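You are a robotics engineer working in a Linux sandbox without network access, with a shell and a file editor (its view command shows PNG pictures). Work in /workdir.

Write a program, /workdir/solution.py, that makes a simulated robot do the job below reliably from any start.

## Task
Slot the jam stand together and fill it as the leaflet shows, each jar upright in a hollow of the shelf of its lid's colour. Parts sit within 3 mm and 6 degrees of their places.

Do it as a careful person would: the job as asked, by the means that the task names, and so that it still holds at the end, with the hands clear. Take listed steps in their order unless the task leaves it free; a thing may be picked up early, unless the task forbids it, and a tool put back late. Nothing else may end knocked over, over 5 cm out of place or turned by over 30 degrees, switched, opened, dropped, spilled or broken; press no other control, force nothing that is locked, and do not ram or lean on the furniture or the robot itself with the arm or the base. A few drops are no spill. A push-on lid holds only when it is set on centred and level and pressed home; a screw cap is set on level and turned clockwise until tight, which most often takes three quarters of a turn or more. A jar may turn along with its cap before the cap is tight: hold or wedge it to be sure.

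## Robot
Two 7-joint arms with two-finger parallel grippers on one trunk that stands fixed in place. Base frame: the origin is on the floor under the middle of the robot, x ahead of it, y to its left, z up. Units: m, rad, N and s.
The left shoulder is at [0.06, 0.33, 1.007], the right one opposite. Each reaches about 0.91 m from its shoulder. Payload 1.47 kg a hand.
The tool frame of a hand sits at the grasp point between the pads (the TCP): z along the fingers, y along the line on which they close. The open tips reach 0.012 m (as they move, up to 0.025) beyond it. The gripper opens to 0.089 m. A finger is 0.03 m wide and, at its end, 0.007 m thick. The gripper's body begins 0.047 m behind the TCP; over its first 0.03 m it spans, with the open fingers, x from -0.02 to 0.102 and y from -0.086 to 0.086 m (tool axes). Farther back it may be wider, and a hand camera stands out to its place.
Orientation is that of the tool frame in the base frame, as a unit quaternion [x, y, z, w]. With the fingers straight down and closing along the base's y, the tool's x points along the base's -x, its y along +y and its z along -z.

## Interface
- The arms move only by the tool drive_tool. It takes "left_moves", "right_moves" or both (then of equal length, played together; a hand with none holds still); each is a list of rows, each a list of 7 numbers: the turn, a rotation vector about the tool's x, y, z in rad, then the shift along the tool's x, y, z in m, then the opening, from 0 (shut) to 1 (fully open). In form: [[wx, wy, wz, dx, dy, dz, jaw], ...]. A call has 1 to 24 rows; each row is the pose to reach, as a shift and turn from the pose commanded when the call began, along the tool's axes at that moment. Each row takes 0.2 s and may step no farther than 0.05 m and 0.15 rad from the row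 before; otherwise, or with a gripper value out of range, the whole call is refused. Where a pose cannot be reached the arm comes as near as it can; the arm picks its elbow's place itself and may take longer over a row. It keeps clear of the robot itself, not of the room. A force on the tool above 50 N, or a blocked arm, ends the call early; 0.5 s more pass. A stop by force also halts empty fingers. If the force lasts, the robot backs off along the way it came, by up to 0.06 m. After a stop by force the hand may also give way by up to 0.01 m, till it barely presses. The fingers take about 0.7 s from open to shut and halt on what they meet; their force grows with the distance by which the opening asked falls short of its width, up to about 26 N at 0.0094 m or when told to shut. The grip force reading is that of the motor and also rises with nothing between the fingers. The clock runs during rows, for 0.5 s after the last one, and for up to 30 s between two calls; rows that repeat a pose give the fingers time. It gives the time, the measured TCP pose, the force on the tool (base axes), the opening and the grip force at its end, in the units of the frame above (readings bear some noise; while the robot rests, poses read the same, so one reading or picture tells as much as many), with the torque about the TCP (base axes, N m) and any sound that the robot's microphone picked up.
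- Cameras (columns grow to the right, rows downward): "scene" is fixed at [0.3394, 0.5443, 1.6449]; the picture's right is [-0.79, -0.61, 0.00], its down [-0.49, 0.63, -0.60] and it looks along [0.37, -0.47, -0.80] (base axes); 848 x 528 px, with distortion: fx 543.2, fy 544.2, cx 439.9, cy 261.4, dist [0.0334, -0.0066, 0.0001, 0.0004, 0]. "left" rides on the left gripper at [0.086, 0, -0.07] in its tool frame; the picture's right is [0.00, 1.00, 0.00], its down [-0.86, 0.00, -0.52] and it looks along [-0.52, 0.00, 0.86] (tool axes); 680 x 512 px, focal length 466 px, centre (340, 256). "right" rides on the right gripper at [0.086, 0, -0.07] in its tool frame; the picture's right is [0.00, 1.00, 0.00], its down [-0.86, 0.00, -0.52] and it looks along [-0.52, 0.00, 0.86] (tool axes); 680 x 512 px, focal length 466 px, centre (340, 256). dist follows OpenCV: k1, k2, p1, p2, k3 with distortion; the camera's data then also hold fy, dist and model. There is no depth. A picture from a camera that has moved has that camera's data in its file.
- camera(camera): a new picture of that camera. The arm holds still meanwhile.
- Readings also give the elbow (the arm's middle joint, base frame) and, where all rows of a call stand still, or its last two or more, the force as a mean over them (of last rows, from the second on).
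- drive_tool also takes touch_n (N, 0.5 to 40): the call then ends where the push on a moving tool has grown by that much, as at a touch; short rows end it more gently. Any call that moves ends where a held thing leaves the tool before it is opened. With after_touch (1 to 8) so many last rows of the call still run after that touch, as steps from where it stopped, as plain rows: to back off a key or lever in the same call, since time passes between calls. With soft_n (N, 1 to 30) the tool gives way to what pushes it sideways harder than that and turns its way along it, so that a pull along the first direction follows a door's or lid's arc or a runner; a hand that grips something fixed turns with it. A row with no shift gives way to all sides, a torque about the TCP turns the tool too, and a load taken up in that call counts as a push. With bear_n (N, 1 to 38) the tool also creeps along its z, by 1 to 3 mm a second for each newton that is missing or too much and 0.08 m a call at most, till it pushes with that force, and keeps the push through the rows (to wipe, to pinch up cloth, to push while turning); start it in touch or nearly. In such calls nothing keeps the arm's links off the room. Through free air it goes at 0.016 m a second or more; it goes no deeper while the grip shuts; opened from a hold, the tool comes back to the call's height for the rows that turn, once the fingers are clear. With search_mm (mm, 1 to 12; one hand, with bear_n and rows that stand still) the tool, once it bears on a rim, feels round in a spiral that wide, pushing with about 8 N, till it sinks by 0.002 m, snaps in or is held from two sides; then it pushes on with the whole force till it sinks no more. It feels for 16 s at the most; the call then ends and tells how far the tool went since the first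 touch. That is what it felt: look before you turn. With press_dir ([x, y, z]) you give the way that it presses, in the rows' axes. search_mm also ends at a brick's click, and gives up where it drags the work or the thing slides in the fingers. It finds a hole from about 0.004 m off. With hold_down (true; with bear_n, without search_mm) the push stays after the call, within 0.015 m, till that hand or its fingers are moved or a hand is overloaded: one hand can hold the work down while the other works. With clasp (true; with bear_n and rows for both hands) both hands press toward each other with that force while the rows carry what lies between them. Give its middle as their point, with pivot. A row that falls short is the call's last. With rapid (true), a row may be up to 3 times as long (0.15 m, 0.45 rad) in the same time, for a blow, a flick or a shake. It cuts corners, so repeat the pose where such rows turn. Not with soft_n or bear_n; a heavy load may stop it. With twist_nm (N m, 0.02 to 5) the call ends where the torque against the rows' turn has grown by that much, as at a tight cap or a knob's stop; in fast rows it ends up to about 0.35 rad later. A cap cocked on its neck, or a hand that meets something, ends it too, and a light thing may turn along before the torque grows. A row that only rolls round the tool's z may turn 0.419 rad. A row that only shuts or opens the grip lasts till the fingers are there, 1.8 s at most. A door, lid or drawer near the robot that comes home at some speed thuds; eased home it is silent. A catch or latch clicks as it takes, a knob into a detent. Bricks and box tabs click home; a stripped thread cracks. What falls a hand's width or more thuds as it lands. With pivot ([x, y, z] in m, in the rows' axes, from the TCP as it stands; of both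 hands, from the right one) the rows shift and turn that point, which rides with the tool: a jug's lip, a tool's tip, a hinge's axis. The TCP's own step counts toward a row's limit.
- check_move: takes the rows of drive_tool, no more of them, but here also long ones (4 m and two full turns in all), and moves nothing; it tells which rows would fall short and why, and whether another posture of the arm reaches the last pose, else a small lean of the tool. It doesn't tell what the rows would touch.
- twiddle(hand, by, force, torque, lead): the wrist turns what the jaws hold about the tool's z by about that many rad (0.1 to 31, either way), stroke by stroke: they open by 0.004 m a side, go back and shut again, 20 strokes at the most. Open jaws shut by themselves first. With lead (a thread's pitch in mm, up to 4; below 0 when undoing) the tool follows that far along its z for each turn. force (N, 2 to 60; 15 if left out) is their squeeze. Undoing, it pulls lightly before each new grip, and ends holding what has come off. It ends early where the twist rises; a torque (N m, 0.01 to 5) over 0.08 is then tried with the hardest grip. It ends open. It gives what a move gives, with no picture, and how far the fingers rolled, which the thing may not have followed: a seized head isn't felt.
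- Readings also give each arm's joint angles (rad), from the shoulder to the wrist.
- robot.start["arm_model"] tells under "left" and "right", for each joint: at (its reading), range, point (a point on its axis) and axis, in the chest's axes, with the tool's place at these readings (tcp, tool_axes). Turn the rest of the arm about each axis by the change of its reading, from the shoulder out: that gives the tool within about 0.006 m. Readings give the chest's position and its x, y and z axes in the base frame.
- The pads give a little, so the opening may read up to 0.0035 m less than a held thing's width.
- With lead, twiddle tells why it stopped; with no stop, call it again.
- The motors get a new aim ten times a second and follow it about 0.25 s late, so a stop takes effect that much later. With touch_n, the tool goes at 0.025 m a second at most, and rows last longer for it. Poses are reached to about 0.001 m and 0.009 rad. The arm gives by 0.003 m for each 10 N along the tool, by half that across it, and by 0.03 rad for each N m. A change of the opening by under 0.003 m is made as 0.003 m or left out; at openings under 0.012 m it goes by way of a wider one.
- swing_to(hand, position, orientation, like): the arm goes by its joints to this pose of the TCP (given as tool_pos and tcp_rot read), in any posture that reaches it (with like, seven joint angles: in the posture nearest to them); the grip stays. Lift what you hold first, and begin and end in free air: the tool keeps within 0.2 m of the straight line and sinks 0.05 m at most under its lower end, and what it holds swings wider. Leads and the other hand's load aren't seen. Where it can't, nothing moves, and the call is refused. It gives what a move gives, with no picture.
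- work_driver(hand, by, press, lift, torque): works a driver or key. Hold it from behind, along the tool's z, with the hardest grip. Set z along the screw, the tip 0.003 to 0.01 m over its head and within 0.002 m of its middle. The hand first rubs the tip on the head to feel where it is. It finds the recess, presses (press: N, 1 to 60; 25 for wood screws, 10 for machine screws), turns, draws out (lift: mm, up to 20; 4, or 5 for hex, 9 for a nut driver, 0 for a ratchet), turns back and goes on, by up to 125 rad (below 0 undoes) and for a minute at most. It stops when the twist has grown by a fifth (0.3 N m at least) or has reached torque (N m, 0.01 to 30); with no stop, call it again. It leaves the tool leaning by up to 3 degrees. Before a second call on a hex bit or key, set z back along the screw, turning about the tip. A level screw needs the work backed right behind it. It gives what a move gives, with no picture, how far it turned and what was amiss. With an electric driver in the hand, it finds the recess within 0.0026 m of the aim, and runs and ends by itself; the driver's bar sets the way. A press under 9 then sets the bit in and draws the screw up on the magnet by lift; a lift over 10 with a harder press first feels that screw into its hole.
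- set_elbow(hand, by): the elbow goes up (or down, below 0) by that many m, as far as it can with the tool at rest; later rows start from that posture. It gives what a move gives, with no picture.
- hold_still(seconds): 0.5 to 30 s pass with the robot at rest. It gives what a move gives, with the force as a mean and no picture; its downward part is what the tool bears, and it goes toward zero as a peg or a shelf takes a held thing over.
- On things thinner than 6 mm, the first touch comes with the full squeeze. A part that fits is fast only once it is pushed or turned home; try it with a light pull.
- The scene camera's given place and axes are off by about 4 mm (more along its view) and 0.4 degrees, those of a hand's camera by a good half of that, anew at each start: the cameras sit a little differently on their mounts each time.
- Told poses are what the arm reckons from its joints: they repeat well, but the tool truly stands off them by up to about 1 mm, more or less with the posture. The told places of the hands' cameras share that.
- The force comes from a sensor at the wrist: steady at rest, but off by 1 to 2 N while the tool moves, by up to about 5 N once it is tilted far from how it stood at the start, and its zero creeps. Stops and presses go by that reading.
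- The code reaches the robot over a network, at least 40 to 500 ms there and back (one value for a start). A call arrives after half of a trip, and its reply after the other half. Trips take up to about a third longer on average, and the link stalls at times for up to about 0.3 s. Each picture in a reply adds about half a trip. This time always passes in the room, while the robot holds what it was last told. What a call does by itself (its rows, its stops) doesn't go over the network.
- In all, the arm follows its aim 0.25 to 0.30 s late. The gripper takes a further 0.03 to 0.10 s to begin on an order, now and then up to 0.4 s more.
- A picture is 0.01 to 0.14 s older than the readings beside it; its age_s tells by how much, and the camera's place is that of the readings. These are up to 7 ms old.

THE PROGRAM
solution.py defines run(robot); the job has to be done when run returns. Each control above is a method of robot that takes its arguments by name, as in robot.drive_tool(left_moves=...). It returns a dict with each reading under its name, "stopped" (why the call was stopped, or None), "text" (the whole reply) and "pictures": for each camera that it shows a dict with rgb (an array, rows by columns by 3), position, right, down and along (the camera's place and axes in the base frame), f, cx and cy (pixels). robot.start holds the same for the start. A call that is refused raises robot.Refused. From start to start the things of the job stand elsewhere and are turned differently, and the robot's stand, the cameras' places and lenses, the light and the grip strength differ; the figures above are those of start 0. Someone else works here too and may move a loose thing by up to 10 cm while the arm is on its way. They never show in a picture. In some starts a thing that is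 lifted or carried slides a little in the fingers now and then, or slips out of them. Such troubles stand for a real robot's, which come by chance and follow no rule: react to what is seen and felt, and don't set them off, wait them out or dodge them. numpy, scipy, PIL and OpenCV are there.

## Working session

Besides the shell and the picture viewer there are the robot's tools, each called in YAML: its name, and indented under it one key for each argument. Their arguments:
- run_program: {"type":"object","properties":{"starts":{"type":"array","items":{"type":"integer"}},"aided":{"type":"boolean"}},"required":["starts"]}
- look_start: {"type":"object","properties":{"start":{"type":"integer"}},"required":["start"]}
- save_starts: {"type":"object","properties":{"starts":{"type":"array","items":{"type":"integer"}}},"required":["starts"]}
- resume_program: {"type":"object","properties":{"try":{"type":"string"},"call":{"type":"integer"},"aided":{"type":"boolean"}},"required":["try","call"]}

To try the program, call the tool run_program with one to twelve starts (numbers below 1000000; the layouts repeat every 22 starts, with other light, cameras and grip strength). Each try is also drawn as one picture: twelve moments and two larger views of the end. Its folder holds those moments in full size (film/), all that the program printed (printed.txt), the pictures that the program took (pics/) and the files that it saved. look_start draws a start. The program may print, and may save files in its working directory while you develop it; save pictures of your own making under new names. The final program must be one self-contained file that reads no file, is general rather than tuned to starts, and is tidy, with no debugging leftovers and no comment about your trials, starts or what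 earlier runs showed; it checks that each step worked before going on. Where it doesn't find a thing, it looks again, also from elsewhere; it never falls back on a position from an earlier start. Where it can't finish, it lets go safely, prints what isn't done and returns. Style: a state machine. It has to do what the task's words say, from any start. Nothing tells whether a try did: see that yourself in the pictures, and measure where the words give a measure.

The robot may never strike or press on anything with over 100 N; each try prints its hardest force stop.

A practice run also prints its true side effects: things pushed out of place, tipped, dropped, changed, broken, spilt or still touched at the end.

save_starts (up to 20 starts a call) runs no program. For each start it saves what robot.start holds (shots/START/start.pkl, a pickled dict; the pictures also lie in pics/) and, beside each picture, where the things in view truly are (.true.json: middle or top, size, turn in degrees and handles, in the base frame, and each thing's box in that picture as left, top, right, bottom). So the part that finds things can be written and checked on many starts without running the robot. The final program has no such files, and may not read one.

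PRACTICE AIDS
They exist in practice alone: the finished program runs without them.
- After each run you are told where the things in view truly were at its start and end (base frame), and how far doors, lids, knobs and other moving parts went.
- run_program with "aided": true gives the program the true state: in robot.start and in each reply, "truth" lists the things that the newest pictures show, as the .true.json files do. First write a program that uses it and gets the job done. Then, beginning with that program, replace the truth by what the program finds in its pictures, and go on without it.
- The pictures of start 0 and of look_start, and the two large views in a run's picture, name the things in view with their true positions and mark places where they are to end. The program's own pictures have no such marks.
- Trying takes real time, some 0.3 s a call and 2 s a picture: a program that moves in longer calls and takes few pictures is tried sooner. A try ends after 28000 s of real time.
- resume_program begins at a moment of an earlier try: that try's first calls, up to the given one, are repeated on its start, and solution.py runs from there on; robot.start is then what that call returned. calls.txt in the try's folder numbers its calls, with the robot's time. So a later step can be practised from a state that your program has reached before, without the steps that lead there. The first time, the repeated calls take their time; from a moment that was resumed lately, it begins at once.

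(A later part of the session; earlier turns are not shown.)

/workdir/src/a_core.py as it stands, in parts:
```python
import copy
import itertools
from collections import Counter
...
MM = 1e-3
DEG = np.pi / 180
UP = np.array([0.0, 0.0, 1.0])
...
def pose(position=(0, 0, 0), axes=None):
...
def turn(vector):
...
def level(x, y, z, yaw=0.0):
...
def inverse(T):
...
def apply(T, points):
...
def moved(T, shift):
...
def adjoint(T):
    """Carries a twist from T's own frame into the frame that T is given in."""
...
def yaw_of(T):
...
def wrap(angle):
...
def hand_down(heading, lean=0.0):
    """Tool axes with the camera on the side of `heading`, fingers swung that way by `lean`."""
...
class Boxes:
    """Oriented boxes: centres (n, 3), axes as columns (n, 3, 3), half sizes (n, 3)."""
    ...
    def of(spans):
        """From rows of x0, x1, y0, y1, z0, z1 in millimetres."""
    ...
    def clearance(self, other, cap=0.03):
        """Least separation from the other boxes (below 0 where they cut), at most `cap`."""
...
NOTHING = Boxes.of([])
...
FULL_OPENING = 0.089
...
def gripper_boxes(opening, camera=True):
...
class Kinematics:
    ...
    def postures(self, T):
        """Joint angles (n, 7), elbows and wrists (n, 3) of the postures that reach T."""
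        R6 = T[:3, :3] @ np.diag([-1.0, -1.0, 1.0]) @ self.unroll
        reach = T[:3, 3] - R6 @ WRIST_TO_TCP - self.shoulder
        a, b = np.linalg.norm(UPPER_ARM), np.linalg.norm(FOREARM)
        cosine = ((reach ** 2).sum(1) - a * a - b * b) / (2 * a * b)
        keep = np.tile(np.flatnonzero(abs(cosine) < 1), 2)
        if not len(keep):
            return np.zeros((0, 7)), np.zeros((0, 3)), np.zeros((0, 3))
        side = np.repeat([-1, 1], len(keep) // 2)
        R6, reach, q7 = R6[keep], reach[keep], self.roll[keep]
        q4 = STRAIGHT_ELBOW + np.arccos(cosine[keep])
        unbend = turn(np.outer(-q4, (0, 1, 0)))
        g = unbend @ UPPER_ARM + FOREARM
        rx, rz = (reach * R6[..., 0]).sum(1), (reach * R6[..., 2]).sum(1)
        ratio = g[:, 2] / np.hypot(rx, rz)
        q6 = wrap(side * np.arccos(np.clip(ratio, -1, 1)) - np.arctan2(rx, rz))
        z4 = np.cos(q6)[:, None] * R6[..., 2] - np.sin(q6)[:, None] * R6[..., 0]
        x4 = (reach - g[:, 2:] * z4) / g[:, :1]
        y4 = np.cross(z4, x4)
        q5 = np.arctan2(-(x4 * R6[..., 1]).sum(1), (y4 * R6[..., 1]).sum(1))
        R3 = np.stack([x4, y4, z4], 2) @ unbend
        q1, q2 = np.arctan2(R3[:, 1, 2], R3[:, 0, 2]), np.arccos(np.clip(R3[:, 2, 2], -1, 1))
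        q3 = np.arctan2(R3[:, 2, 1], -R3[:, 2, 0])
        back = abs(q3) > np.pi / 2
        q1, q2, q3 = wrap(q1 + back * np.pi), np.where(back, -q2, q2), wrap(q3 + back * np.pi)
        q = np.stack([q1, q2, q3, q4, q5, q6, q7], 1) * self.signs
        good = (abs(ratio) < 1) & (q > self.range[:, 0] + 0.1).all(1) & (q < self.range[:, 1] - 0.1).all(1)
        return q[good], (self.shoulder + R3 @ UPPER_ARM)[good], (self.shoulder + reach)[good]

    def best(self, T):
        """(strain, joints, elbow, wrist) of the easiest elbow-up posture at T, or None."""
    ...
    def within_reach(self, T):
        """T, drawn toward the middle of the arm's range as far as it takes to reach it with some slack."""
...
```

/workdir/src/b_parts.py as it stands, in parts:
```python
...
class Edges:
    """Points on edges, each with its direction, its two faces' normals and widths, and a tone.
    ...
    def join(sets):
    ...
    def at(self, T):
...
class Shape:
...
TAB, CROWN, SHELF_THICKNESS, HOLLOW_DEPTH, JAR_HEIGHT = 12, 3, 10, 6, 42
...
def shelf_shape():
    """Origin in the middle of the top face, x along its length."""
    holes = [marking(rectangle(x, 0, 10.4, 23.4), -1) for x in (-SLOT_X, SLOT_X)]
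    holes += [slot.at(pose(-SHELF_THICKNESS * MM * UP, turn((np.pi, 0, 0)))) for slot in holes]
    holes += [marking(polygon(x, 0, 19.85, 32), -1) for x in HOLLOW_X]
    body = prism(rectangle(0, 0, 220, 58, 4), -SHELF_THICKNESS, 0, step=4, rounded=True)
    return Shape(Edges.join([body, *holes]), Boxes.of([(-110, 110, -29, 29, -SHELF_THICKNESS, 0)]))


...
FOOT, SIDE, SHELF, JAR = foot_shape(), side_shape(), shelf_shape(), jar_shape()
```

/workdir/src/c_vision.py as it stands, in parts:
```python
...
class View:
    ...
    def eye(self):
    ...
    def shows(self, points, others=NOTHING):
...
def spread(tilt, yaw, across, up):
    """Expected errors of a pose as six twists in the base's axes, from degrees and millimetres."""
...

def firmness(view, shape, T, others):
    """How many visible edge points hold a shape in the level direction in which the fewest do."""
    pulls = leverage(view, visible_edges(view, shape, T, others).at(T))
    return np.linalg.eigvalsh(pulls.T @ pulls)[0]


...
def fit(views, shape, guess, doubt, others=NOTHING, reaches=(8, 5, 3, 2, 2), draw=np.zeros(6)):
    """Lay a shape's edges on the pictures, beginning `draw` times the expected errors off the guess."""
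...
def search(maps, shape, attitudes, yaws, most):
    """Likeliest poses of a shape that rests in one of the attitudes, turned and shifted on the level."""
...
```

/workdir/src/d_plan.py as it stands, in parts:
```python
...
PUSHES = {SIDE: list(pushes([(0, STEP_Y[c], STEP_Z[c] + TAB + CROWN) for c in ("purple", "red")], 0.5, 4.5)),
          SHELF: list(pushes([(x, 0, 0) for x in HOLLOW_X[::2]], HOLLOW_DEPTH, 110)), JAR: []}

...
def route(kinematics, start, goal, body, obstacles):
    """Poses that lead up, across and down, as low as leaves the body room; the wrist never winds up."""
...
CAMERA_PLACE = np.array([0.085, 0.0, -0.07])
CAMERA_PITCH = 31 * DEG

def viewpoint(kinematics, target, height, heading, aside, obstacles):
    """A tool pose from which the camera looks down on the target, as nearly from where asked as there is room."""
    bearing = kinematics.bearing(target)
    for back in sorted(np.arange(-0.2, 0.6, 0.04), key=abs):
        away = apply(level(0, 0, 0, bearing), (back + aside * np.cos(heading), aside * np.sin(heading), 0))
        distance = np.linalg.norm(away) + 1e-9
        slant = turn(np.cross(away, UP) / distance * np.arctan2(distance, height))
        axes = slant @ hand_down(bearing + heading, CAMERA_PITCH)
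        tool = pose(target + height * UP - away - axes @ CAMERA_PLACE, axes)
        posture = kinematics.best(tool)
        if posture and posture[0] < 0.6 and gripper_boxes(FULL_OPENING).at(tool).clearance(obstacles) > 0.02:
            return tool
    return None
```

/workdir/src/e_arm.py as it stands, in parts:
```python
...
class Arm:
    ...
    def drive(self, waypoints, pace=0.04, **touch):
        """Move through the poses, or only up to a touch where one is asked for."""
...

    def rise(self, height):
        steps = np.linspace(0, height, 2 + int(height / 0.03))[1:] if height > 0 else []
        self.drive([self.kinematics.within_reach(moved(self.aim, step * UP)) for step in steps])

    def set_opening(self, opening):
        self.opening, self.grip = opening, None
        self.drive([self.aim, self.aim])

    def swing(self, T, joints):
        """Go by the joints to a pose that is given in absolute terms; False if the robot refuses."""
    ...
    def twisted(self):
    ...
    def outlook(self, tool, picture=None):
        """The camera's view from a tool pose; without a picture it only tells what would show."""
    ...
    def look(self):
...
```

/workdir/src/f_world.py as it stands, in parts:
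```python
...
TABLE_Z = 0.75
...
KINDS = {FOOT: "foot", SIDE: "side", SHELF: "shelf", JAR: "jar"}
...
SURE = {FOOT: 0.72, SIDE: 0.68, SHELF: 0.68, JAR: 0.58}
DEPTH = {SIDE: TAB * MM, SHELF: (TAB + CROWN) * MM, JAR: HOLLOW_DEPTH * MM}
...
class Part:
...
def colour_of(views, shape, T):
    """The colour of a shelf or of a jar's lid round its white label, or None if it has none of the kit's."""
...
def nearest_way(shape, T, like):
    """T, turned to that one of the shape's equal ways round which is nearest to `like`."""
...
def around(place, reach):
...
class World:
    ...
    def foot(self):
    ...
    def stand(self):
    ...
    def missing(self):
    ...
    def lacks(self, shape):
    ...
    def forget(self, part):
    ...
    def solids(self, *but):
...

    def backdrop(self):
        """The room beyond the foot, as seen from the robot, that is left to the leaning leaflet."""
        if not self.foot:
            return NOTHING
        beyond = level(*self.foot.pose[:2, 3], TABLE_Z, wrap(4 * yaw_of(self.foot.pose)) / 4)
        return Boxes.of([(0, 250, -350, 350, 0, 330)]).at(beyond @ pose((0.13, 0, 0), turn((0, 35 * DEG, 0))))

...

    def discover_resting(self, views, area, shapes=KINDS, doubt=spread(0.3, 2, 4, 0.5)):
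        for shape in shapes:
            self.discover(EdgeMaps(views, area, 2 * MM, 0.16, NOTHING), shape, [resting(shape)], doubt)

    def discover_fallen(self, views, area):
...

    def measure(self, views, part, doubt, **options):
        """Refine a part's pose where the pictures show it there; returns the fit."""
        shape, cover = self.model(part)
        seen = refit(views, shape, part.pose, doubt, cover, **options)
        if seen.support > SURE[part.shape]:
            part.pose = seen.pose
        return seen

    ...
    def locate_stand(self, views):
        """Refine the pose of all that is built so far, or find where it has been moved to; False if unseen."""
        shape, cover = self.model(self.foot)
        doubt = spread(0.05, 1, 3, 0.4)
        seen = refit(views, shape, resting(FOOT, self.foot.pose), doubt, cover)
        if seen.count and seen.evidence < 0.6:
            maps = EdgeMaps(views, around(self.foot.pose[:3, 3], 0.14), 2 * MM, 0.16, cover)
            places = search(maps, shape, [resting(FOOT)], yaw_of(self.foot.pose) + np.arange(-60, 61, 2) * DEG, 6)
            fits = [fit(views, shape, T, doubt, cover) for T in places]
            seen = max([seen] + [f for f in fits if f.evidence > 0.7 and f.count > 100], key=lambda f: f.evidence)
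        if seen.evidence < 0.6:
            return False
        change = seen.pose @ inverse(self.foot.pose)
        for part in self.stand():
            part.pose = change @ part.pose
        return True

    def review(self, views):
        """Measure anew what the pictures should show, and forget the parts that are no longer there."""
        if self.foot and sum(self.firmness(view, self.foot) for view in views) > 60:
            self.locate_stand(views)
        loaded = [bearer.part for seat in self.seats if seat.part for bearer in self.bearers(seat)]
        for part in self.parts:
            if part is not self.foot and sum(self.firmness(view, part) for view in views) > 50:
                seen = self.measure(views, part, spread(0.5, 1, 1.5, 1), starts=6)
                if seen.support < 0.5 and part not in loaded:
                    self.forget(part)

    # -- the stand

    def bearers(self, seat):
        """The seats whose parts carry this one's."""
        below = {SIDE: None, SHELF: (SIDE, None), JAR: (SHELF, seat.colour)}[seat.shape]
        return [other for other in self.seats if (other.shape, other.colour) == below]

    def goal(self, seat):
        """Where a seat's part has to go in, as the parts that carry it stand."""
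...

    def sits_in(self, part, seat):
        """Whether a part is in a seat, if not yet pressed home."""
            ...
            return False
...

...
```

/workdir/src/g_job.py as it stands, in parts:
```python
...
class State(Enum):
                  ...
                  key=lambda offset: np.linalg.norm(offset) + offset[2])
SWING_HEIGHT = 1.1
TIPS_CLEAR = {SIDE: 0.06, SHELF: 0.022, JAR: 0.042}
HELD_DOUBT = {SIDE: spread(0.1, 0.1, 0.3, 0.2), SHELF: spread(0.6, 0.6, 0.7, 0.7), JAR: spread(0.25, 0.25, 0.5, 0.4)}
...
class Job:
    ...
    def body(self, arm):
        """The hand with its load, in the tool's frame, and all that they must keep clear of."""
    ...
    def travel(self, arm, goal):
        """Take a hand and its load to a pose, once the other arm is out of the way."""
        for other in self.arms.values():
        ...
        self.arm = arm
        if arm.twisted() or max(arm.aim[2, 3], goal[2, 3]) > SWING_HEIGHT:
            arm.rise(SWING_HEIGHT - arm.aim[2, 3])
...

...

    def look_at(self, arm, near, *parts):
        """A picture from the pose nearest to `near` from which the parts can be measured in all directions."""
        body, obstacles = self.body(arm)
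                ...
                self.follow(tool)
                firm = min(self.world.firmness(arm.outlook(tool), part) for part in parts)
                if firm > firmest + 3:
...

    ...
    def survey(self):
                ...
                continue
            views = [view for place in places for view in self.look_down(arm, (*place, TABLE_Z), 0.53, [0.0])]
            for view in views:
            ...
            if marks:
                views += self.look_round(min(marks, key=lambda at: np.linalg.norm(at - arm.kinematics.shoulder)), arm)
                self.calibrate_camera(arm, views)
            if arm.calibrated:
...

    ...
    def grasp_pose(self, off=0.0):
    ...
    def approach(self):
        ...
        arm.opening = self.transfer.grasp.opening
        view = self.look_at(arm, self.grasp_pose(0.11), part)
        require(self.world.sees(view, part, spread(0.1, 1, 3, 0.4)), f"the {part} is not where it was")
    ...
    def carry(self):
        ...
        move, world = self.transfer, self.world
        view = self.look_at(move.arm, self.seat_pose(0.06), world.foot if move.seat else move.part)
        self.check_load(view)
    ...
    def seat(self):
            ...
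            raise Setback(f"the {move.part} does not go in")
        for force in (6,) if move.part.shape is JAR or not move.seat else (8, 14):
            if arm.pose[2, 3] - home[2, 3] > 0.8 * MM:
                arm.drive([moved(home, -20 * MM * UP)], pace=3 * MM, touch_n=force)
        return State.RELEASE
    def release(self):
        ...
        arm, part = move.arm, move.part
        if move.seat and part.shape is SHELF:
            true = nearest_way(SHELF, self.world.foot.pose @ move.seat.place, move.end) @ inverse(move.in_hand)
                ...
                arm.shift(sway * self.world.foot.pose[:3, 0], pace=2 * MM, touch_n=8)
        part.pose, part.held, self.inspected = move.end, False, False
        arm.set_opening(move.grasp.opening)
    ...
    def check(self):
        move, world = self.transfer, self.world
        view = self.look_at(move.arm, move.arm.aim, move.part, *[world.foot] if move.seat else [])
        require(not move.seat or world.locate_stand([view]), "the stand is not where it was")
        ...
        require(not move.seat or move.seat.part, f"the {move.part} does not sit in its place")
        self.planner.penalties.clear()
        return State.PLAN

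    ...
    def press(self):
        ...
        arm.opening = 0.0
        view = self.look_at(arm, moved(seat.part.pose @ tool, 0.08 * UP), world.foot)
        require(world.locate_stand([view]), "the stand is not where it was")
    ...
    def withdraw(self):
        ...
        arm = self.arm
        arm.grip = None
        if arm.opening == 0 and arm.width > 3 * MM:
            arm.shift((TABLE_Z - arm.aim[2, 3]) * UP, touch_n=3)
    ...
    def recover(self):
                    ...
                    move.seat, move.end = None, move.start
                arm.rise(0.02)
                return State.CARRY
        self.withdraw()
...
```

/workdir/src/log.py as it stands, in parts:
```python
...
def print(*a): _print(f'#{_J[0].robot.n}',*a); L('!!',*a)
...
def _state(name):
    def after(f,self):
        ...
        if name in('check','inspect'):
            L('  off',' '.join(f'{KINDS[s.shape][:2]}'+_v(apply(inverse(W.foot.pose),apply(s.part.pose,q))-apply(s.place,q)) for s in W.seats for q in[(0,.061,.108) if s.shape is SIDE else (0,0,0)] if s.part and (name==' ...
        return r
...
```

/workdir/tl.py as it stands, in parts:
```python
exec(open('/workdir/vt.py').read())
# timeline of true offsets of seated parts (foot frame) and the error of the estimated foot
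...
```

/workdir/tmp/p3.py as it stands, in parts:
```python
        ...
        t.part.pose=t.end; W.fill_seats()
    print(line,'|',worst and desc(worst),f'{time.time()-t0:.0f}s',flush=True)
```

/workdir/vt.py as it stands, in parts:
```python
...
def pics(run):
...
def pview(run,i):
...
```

```bash
cd /workdir && cat > ed.py <<'E'
def sub(f,*pairs):
    p=f'/workdir/src/{f}.py'; s=open(p).read()
    for a,b in zip(pairs[::2],pairs[1::2]):
        assert s.count(a)==1,(f,s.count(a),a[:80]); s=s.replace(a,b)
    open(p,'w').write(s)
def between(f,a,b,new):
    p=f'/workdir/src/{f}.py'; s=open(p).read(); assert s.count(a)==1,(f,a,s.count(a)); i=s.index(a); j=s.index(b,i+len(a)) if b else len(s)
    open(p,'w').write(s[:i]+new+s[j:])
E
python3 - <<'E'
from ed import *
sub('a_core','import copy\n','import contextlib\nimport copy\n','back = abs(q3) > np.pi / 2','back = abs(q1) + abs(q3) > np.pi')
sub('b_parts','''    return Shape(Edges.join([body, *holes]), Boxes.of([(-110, 110, -29, 29, -SHELF_THICKNESS, 0)]))''',
'''    spans = [(-90.8, 90.8, -29, 29), (-110, -101.2, -29, 29), (101.2, 110, -29, 29),
             (-110, 110, -29, -11.7), (-110, 110, 11.7, 29)]
    return Shape(Edges.join([body, *holes]), Boxes.of([(*span, -SHELF_THICKNESS, 0) for span in spans]))''')
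between('d_plan','def viewpoint',None,'''def viewpoint(kinematics, target, offset, heading, obstacles):
    """A tool pose from which the camera looks at the target, from as near that offset as there is room."""
    bearing = kinematics.bearing(target)
    for back in sorted(np.arange(-0.2, 0.6, 0.04), key=abs):
        sight = offset - apply(level(0, 0, 0, bearing), (back, 0, 0))
        slant = Rotation.align_vectors([sight], [UP])[0].as_matrix()
        axes = slant @ hand_down(bearing + heading, CAMERA_PITCH)
        tool = pose(target + sight - axes @ CAMERA_PLACE, axes)
        posture = kinematics.best(tool)
        if posture and posture[0] < 0.6 and gripper_boxes(FULL_OPENING).at(tool).clearance(obstacles) > 0.02:
            return tool
    return None
''')
sub('d_plan','''        slant = Rotation.align_vectors([sight], [UP])[0].as_matrix()
''','''        slant = Rotation.from_quat([*np.cross(UP, sight), np.linalg.norm(sight) + sight[2]]).as_matrix()
''')
between('e_arm','    def rise','    def set_opening','''    def rise(self, height):
        """Go up by that much, or as far as the arm can."""
        steps = np.linspace(0, height, 2 + int(height / 0.03))[1:] if height > 0 else []
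        with contextlib.suppress(Setback):
            self.drive([self.kinematics.within_reach(moved(self.aim, step * UP)) for step in steps])

''')
between('f_world','    def backdrop','    def discover_resting','''    def outward(self):
        """Level axes along the foot's edges, with x leading away from the robot."""
        return turn(wrap(4 * yaw_of(self.foot.pose)) / 4 * UP) if self.foot else np.eye(3)

    def backdrop(self):
        """The room beyond the foot that is left to the leaning leaflet."""
        if not self.foot:
            return NOTHING
        beyond = pose((*self.foot.pose[:2, 3], TABLE_Z), self.outward()) @ pose((0.13, 0, 0), turn((0, 35 * DEG, 0)))
        return Boxes.of([(0, 250, -350, 350, 0, 330)]).at(beyond)

    def model(self, first, *others):
        """The shape that parts make together, in the frame of the first, and all that may hide it."""
        if others:
            placed = [(part.shape, inverse(first.pose) @ part.pose) for part in (first, *others)]
            return (Shape(Edges.join(shape.edges.at(T) for shape, T in placed),
                          Boxes.join(shape.boxes.at(T) for shape, T in placed)), self.solids(first, *others))
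        in_slots = first.shape is SIDE and not first.held and first.pose[2, 2] > 0.98
        slots = Boxes.of([(-20, 20, -85, 85, -18, -0.5)] if in_slots else [])
        return first.shape, Boxes.join([self.solids(first), slots.at(first.pose)])

    # -- finding and measuring

    def discover(self, maps, shape, attitudes, doubt):
        """Add the missing parts of a shape that the pictures show in one of the attitudes, or in a seat."""
        if not self.lacks(shape):
            return
        guesses = search(maps, shape, attitudes, np.arange(0, 1 if shape is JAR else 360, 3) * DEG, 24)
        guesses += [self.goal(seat) for seat in self.seats if seat.shape is shape and self.is_ready(seat)]
        fits = [fit(maps.views, shape, T, doubt, self.model(Part(shape, None, T))[1], (6, 4, 3, 2)) for T in guesses]
        for seen in sorted(fits, key=lambda seen: -seen.evidence):
            colour = colour_of(maps.views, shape, seen.pose)
            free = shape.boxes.at(seen.pose).clearance(self.solids()) > -6 * MM
            if seen.evidence > SURE[shape] and free and (shape, colour) in self.missing():
                self.parts.append(Part(shape, colour, seen.pose))

''')
between('f_world','    def firmness','    def measure','''    def firmness(self, view, parts):
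        shape, cover = self.model(*parts)
        return firmness(view, shape, parts[0].pose, cover)

''')
sub('f_world','shape, cover = self.model(self.foot)','shape, cover = self.model(*self.stand())')
between('f_world','    def review','    # -- the stand','''    def align(self, view, parts):
        """Take the arm's small errors out of a view's camera pose, by the parts that it shows."""
        shape, cover = self.model(*parts)
        T = parts[0].pose
        seen = fit([view], shape, T, adjoint(pose(view.eye - T[:3, 3])) @ spread(0.1, 0.1, 0.4, 0.3), cover, (3, 2, 2))
        view.told = T @ inverse(seen.pose) @ view.told

    def review(self, views):
        """Measure each part that the pictures should show, and forget those that are no longer there."""
        if self.foot and sum(self.firmness(view, self.stand()) for view in views) > 60:
            self.locate_stand(views)
        shown = [part for part in self.parts if sum(self.firmness(view, [part]) for view in views) > 30]
        for part in shown:
            self.measure(views, part, LOOSE_DOUBT[part.shape], starts=6)
        for view in views if shown else []:
            self.align(view, shown)
        loaded = [self.foot] + [bearer.part for seat in self.seats if seat.part for bearer in self.bearers(seat)]
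        for part in shown:
            seen = self.measure(views, part, LOOSE_DOUBT[part.shape], starts=3, reaches=(3, 2, 2))
            if seen.support < 0.5 and seen.count > 150 and part not in loaded:
                self.forget(part)

''')
between('f_world','    def sits_in',None,'''    def is_ready(self, seat):
        return self.foot and all(bearer.part for bearer in self.bearers(seat))

    def sits_in(self, part, seat):
        """Whether all of a part has entered a seat, if not yet gone home; the stand may sway."""
        if (part.shape, part.colour) != (seat.shape, seat.colour) or not self.is_ready(seat):
            return False
        place = self.goal(seat) if seat.shape is JAR else self.foot.pose @ seat.place
        points = part.shape.edges.point
        off = abs(apply(inverse(nearest_way(part.shape, place, part.pose)) @ part.pose, points) - points).max(0)
        return (off < (14 * MM, 6 * MM, DEPTH[part.shape] - 2 * MM)).all()

    def fill_seats(self):
        for seat in self.seats:
            seat.part = next((part for part in self.parts if self.sits_in(part, seat)), None)

    def faults(self):
        """(distance, seat, push) for each push that the sides, or the shelves on them, need to stand true."""
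        filled = [seat for seat in self.seats if seat.part and seat.shape is not JAR]
        for seat in filter(lambda seat: seat.shape is filled[-1].shape, filled):
            true = inverse(seat.part.pose) @ nearest_way(seat.shape, self.foot.pose @ seat.place, seat.part.pose)
            for push in PUSHES[seat.shape]:
                distance = (apply(true, push.spot) - push.spot) @ push.way
                if distance > 1.5 * MM:
                    yield distance, seat, push
''')
sub('f_world','HUES = ','''LOOSE_DOUBT = {FOOT: spread(0.05, 0.2, 1.5, 0.3), SIDE: spread(0.7, 0.3, 0.7, 0.7),
               SHELF: spread(0.5, 0.5, 1.5, 1), JAR: spread(0.5, 0.1, 1.5, 1)}
HUES = ''')
sub('d_plan',', HOLLOW_DEPTH, 110)), JAR: []}',', HOLLOW_DEPTH, 110))}')
between('g_job','        if arm.twisted() or','    def look_at','''        posture = arm.kinematics.best(goal)
        high = max(arm.aim[2, 3], goal[2, 3]) > SWING_HEIGHT + 0.02
        if posture and arm.grip is None and (high or arm.twisted() and arm.distance(goal) > 0.12):
            arm.rise(SWING_HEIGHT - arm.aim[2, 3])
            if arm.pose[2, 3] > SWING_HEIGHT - 0.04:
                arm.swing(arm.kinematics.within_reach(moved(goal, max(SWING_HEIGHT - goal[2, 3], 0) * UP)), posture[1])
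        arm.drive(route(arm.kinematics, arm.aim, goal, *self.body(arm)))

    def look_down(self, arm, target, offsets, headings=(0.0,)):
        views = []
        for offset, heading in itertools.product(offsets, headings):
            tool = viewpoint(arm.kinematics, np.array(target), offset, heading, self.world.backdrop())
            if tool is not None:
                arm.opening = FULL_OPENING
                self.travel(arm, tool)
                views.append(arm.look())
        return views

    def look_round(self, target):
        """Close pictures of a place from three sides, by the nearer arm."""
        arm = min(self.arms.values(), key=lambda arm: np.linalg.norm(target - arm.kinematics.shoulder))
        return self.look_down(arm, target, SIDE_VIEWS @ self.world.outward().T)

''')
sub('g_job','def look_at(self, arm, near, *parts):\n        """A picture from the pose nearest to `near` from which the parts can','def look_at(self, arm, near, *groups):\n        """A picture from the pose nearest to `near` from which each group of parts can',
'arm.outlook(tool), part) for part in parts)','arm.outlook(tool), group) for group in groups)',
'SWING_HEIGHT = 1.1\n','SIDE_VIEWS = np.array([(-0.03, -0.18, 0.31), (-0.17, 0, 0.31), (-0.03, 0.18, 0.31)])\nSWING_HEIGHT = 1.1\n',
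'(*place, TABLE_Z), 0.53, [0.0])]','(*place, TABLE_Z), [0.53 * UP])]',
'''                views += self.look_round(min(marks, key=lambda at: np.linalg.norm(at - arm.kinematics.shoulder)), arm)
''','''                nearest = min(marks, key=lambda mark: np.linalg.norm(mark - arm.kinematics.shoulder))
                views += self.look_down(arm, nearest, [0.33 * UP], (-1.3, 0.0, 1.3))
''',
'self.grasp_pose(0.11), part)','self.grasp_pose(0.11), [part])',
'world.foot if move.seat else move.part)','world.stand() if move.seat else [move.part])',
'move.arm.aim, move.part, *[world.foot] if move.seat else [])','move.arm.aim, [move.part], world.stand() if move.seat else [move.part])',
'0.08 * UP), world.foot)','0.08 * UP), world.stand())',
'''        for force in (6,) if move.part.shape is JAR or not move.seat else (8, 14):
            if arm.pose[2, 3] - home[2, 3] > 0.8 * MM:
''','''        for force, proud in ((8, 0.8 * MM), (14, 2.5 * MM)):
            if arm.pose[2, 3] - home[2, 3] > proud:
''',
'''        self.planner.penalties.clear()
        return State.PLAN''','''        self.planner.penalties.clear()
        return State.INSPECT if move.seat and move.seat.shape is SHELF else State.PLAN''',
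'''        arm.grip = None
        if arm.opening''','''        arm.set_opening(arm.opening)
        if arm.opening''',
'''                arm.rise(0.02)
''','')
between('g_job','        if move.seat and part.shape is SHELF:','        part.pose, part.held, self.inspected','')
E
cat > tmp/x4.py <<'E'
exec(open('/workdir/vt.py').read())
def offs(W): return ' '.join(f'{KINDS[s.shape][:2]}'+str(np.round((apply(inverse(W.foot.pose),apply(s.part.pose,q))-apply(s.place,q))*1e3,1)) for s in W.seats[:5] for q in[(0,.061,.108) if s.shape is SIDE else (0,0,0)] if s.part)
for run in sys.argv[1:]:
    run=run.replace('_','_start'); P=pics(run); idx=[i for i,p in enumerate(P) if p['state'] in('inspect','seek')][:15]
    for k in range(0,len(idx),3):
        vs=[pview(run,i)[0] for i in idx[k:k+3]]; W=pview(run,idx[k])[1]; W.fill_seats(); t0=time.time()
        fi=[round(W.firmness(v,[W.foot])) for v in vs]
        if min(fi)==0 and W.missing(): continue
        W.discover_fallen(vs,around(W.foot.pose[:3,3],.2)); W.review(vs); W.fill_seats(); print(run,P[idx[k]]['n'],fi,offs(W),f'{time.time()-t0:.0f}s')
        if '10' in run: break
E
python3 tmp/x4.py 013_7 013_10 013_0 013_15
```

```text
013_start7 176 [0, 18, 32] si[ 1.2  0.6 -0.7] si[-0.4 -0.1 -0.3] sh[ 0.2  1.  -0.1] sh[-0.9  0.4  0.5] sh[-2.2  0.3  0.4] 4s
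013_start7 198 [0, 17, 28] si[0.9 0.6 0.1] si[ 0.2  0.6 -1.3] sh[-0.1  0.7 -0. ] sh[-0.9  0.5  0.9] sh[-2.   0.6  0.8] 5s
013_start7 220 [0, 18, 25] si[ 0.2  0.6 -0.6] si[ 0.9  1.  -1.6] sh[0.1 0.6 0.2] sh[-0.9  0.5  0.9] sh[-2.1  0.6  0.7] 4s
013_start7 242 [0, 18, 30] si[ 0.7  0.5 -0.2] si[ 0.7  0.9 -1.7] sh[0.2 0.6 0.2] sh[-0.9  0.5  0.9] sh[-2.1  0.5  0.6] 4s
013_start7 276 [27, 9, 9] si[-2.7  0.3 -0.5] si[-2.5  0.7 -1.3] sh[-2.9  0.5  0.3] sh[-3.8  0.4  0.8] sh[-4.6  0.4  0.7] 11s
013_start10 224 [76, 48, 57] si[ 2.6 -0.  -2.2] si[ 3.1  0.1 -1.6] sh[ 2.6  0.4 -1. ] sh[ 1.9 -0.  -0.7] sh[1.9 0.1 1.2] 11s
013_start0 66 [123, 124, 123] si[ 1.4 -0.2 -1.4] 1s
013_start0 435 [0, 25, 14] si[-1.3 -0.1 -0.7] si[ 0.6  0.9 -2.6] sh[-0.8  0.1 -0.1] sh[-0.7 -0.1 -0.3] sh[-0.3  0.1 -0.7] 2s
013_start15 417 [25, 17, 32] si[ 0.4  0.5 -3.1] si[ 0.8  0.3 -1.1] sh[ 1.3  0.1 -0.5] sh[ 1.5 -0.  -0.5] sh[ 0.8 -0.1 -0.7] 2s
```

```bash
cd /workdir && ls && wc -l src/* && cat build.sh
```

```text
__pycache__
build.sh
ed.py
held.py
layouts.pkl
lg.sh
mont.py
moves.py
old
pics
pv.py
runs
score.py
shots
shots.py
solution.py
src
start0
tl.py
tmp
util.py
vt.py
  271 src/a_core.py
  145 src/b_parts.py
  251 src/c_vision.py
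  175 src/d_plan.py
   34 src/dev.py
  101 src/e_arm.py
  268 src/f_world.py
  482 src/g_job.py
   88 src/log.py
   74 src/t1.py
    8 src/t2.py
   31 src/t3.py
   38 src/t4.py
 1966 total
#!/bin/sh
# build.sh [dev [STOP_AFTER]]
cd /workdir; cat src/[a-z]_*.py > solution.py
if [ "$1" = dev ]; then cat src/log.py >> solution.py; echo "STOP_AFTER=${2:-0}" >> solution.py; fi
python3 -m py_compile solution.py && wc -l solution.py
```

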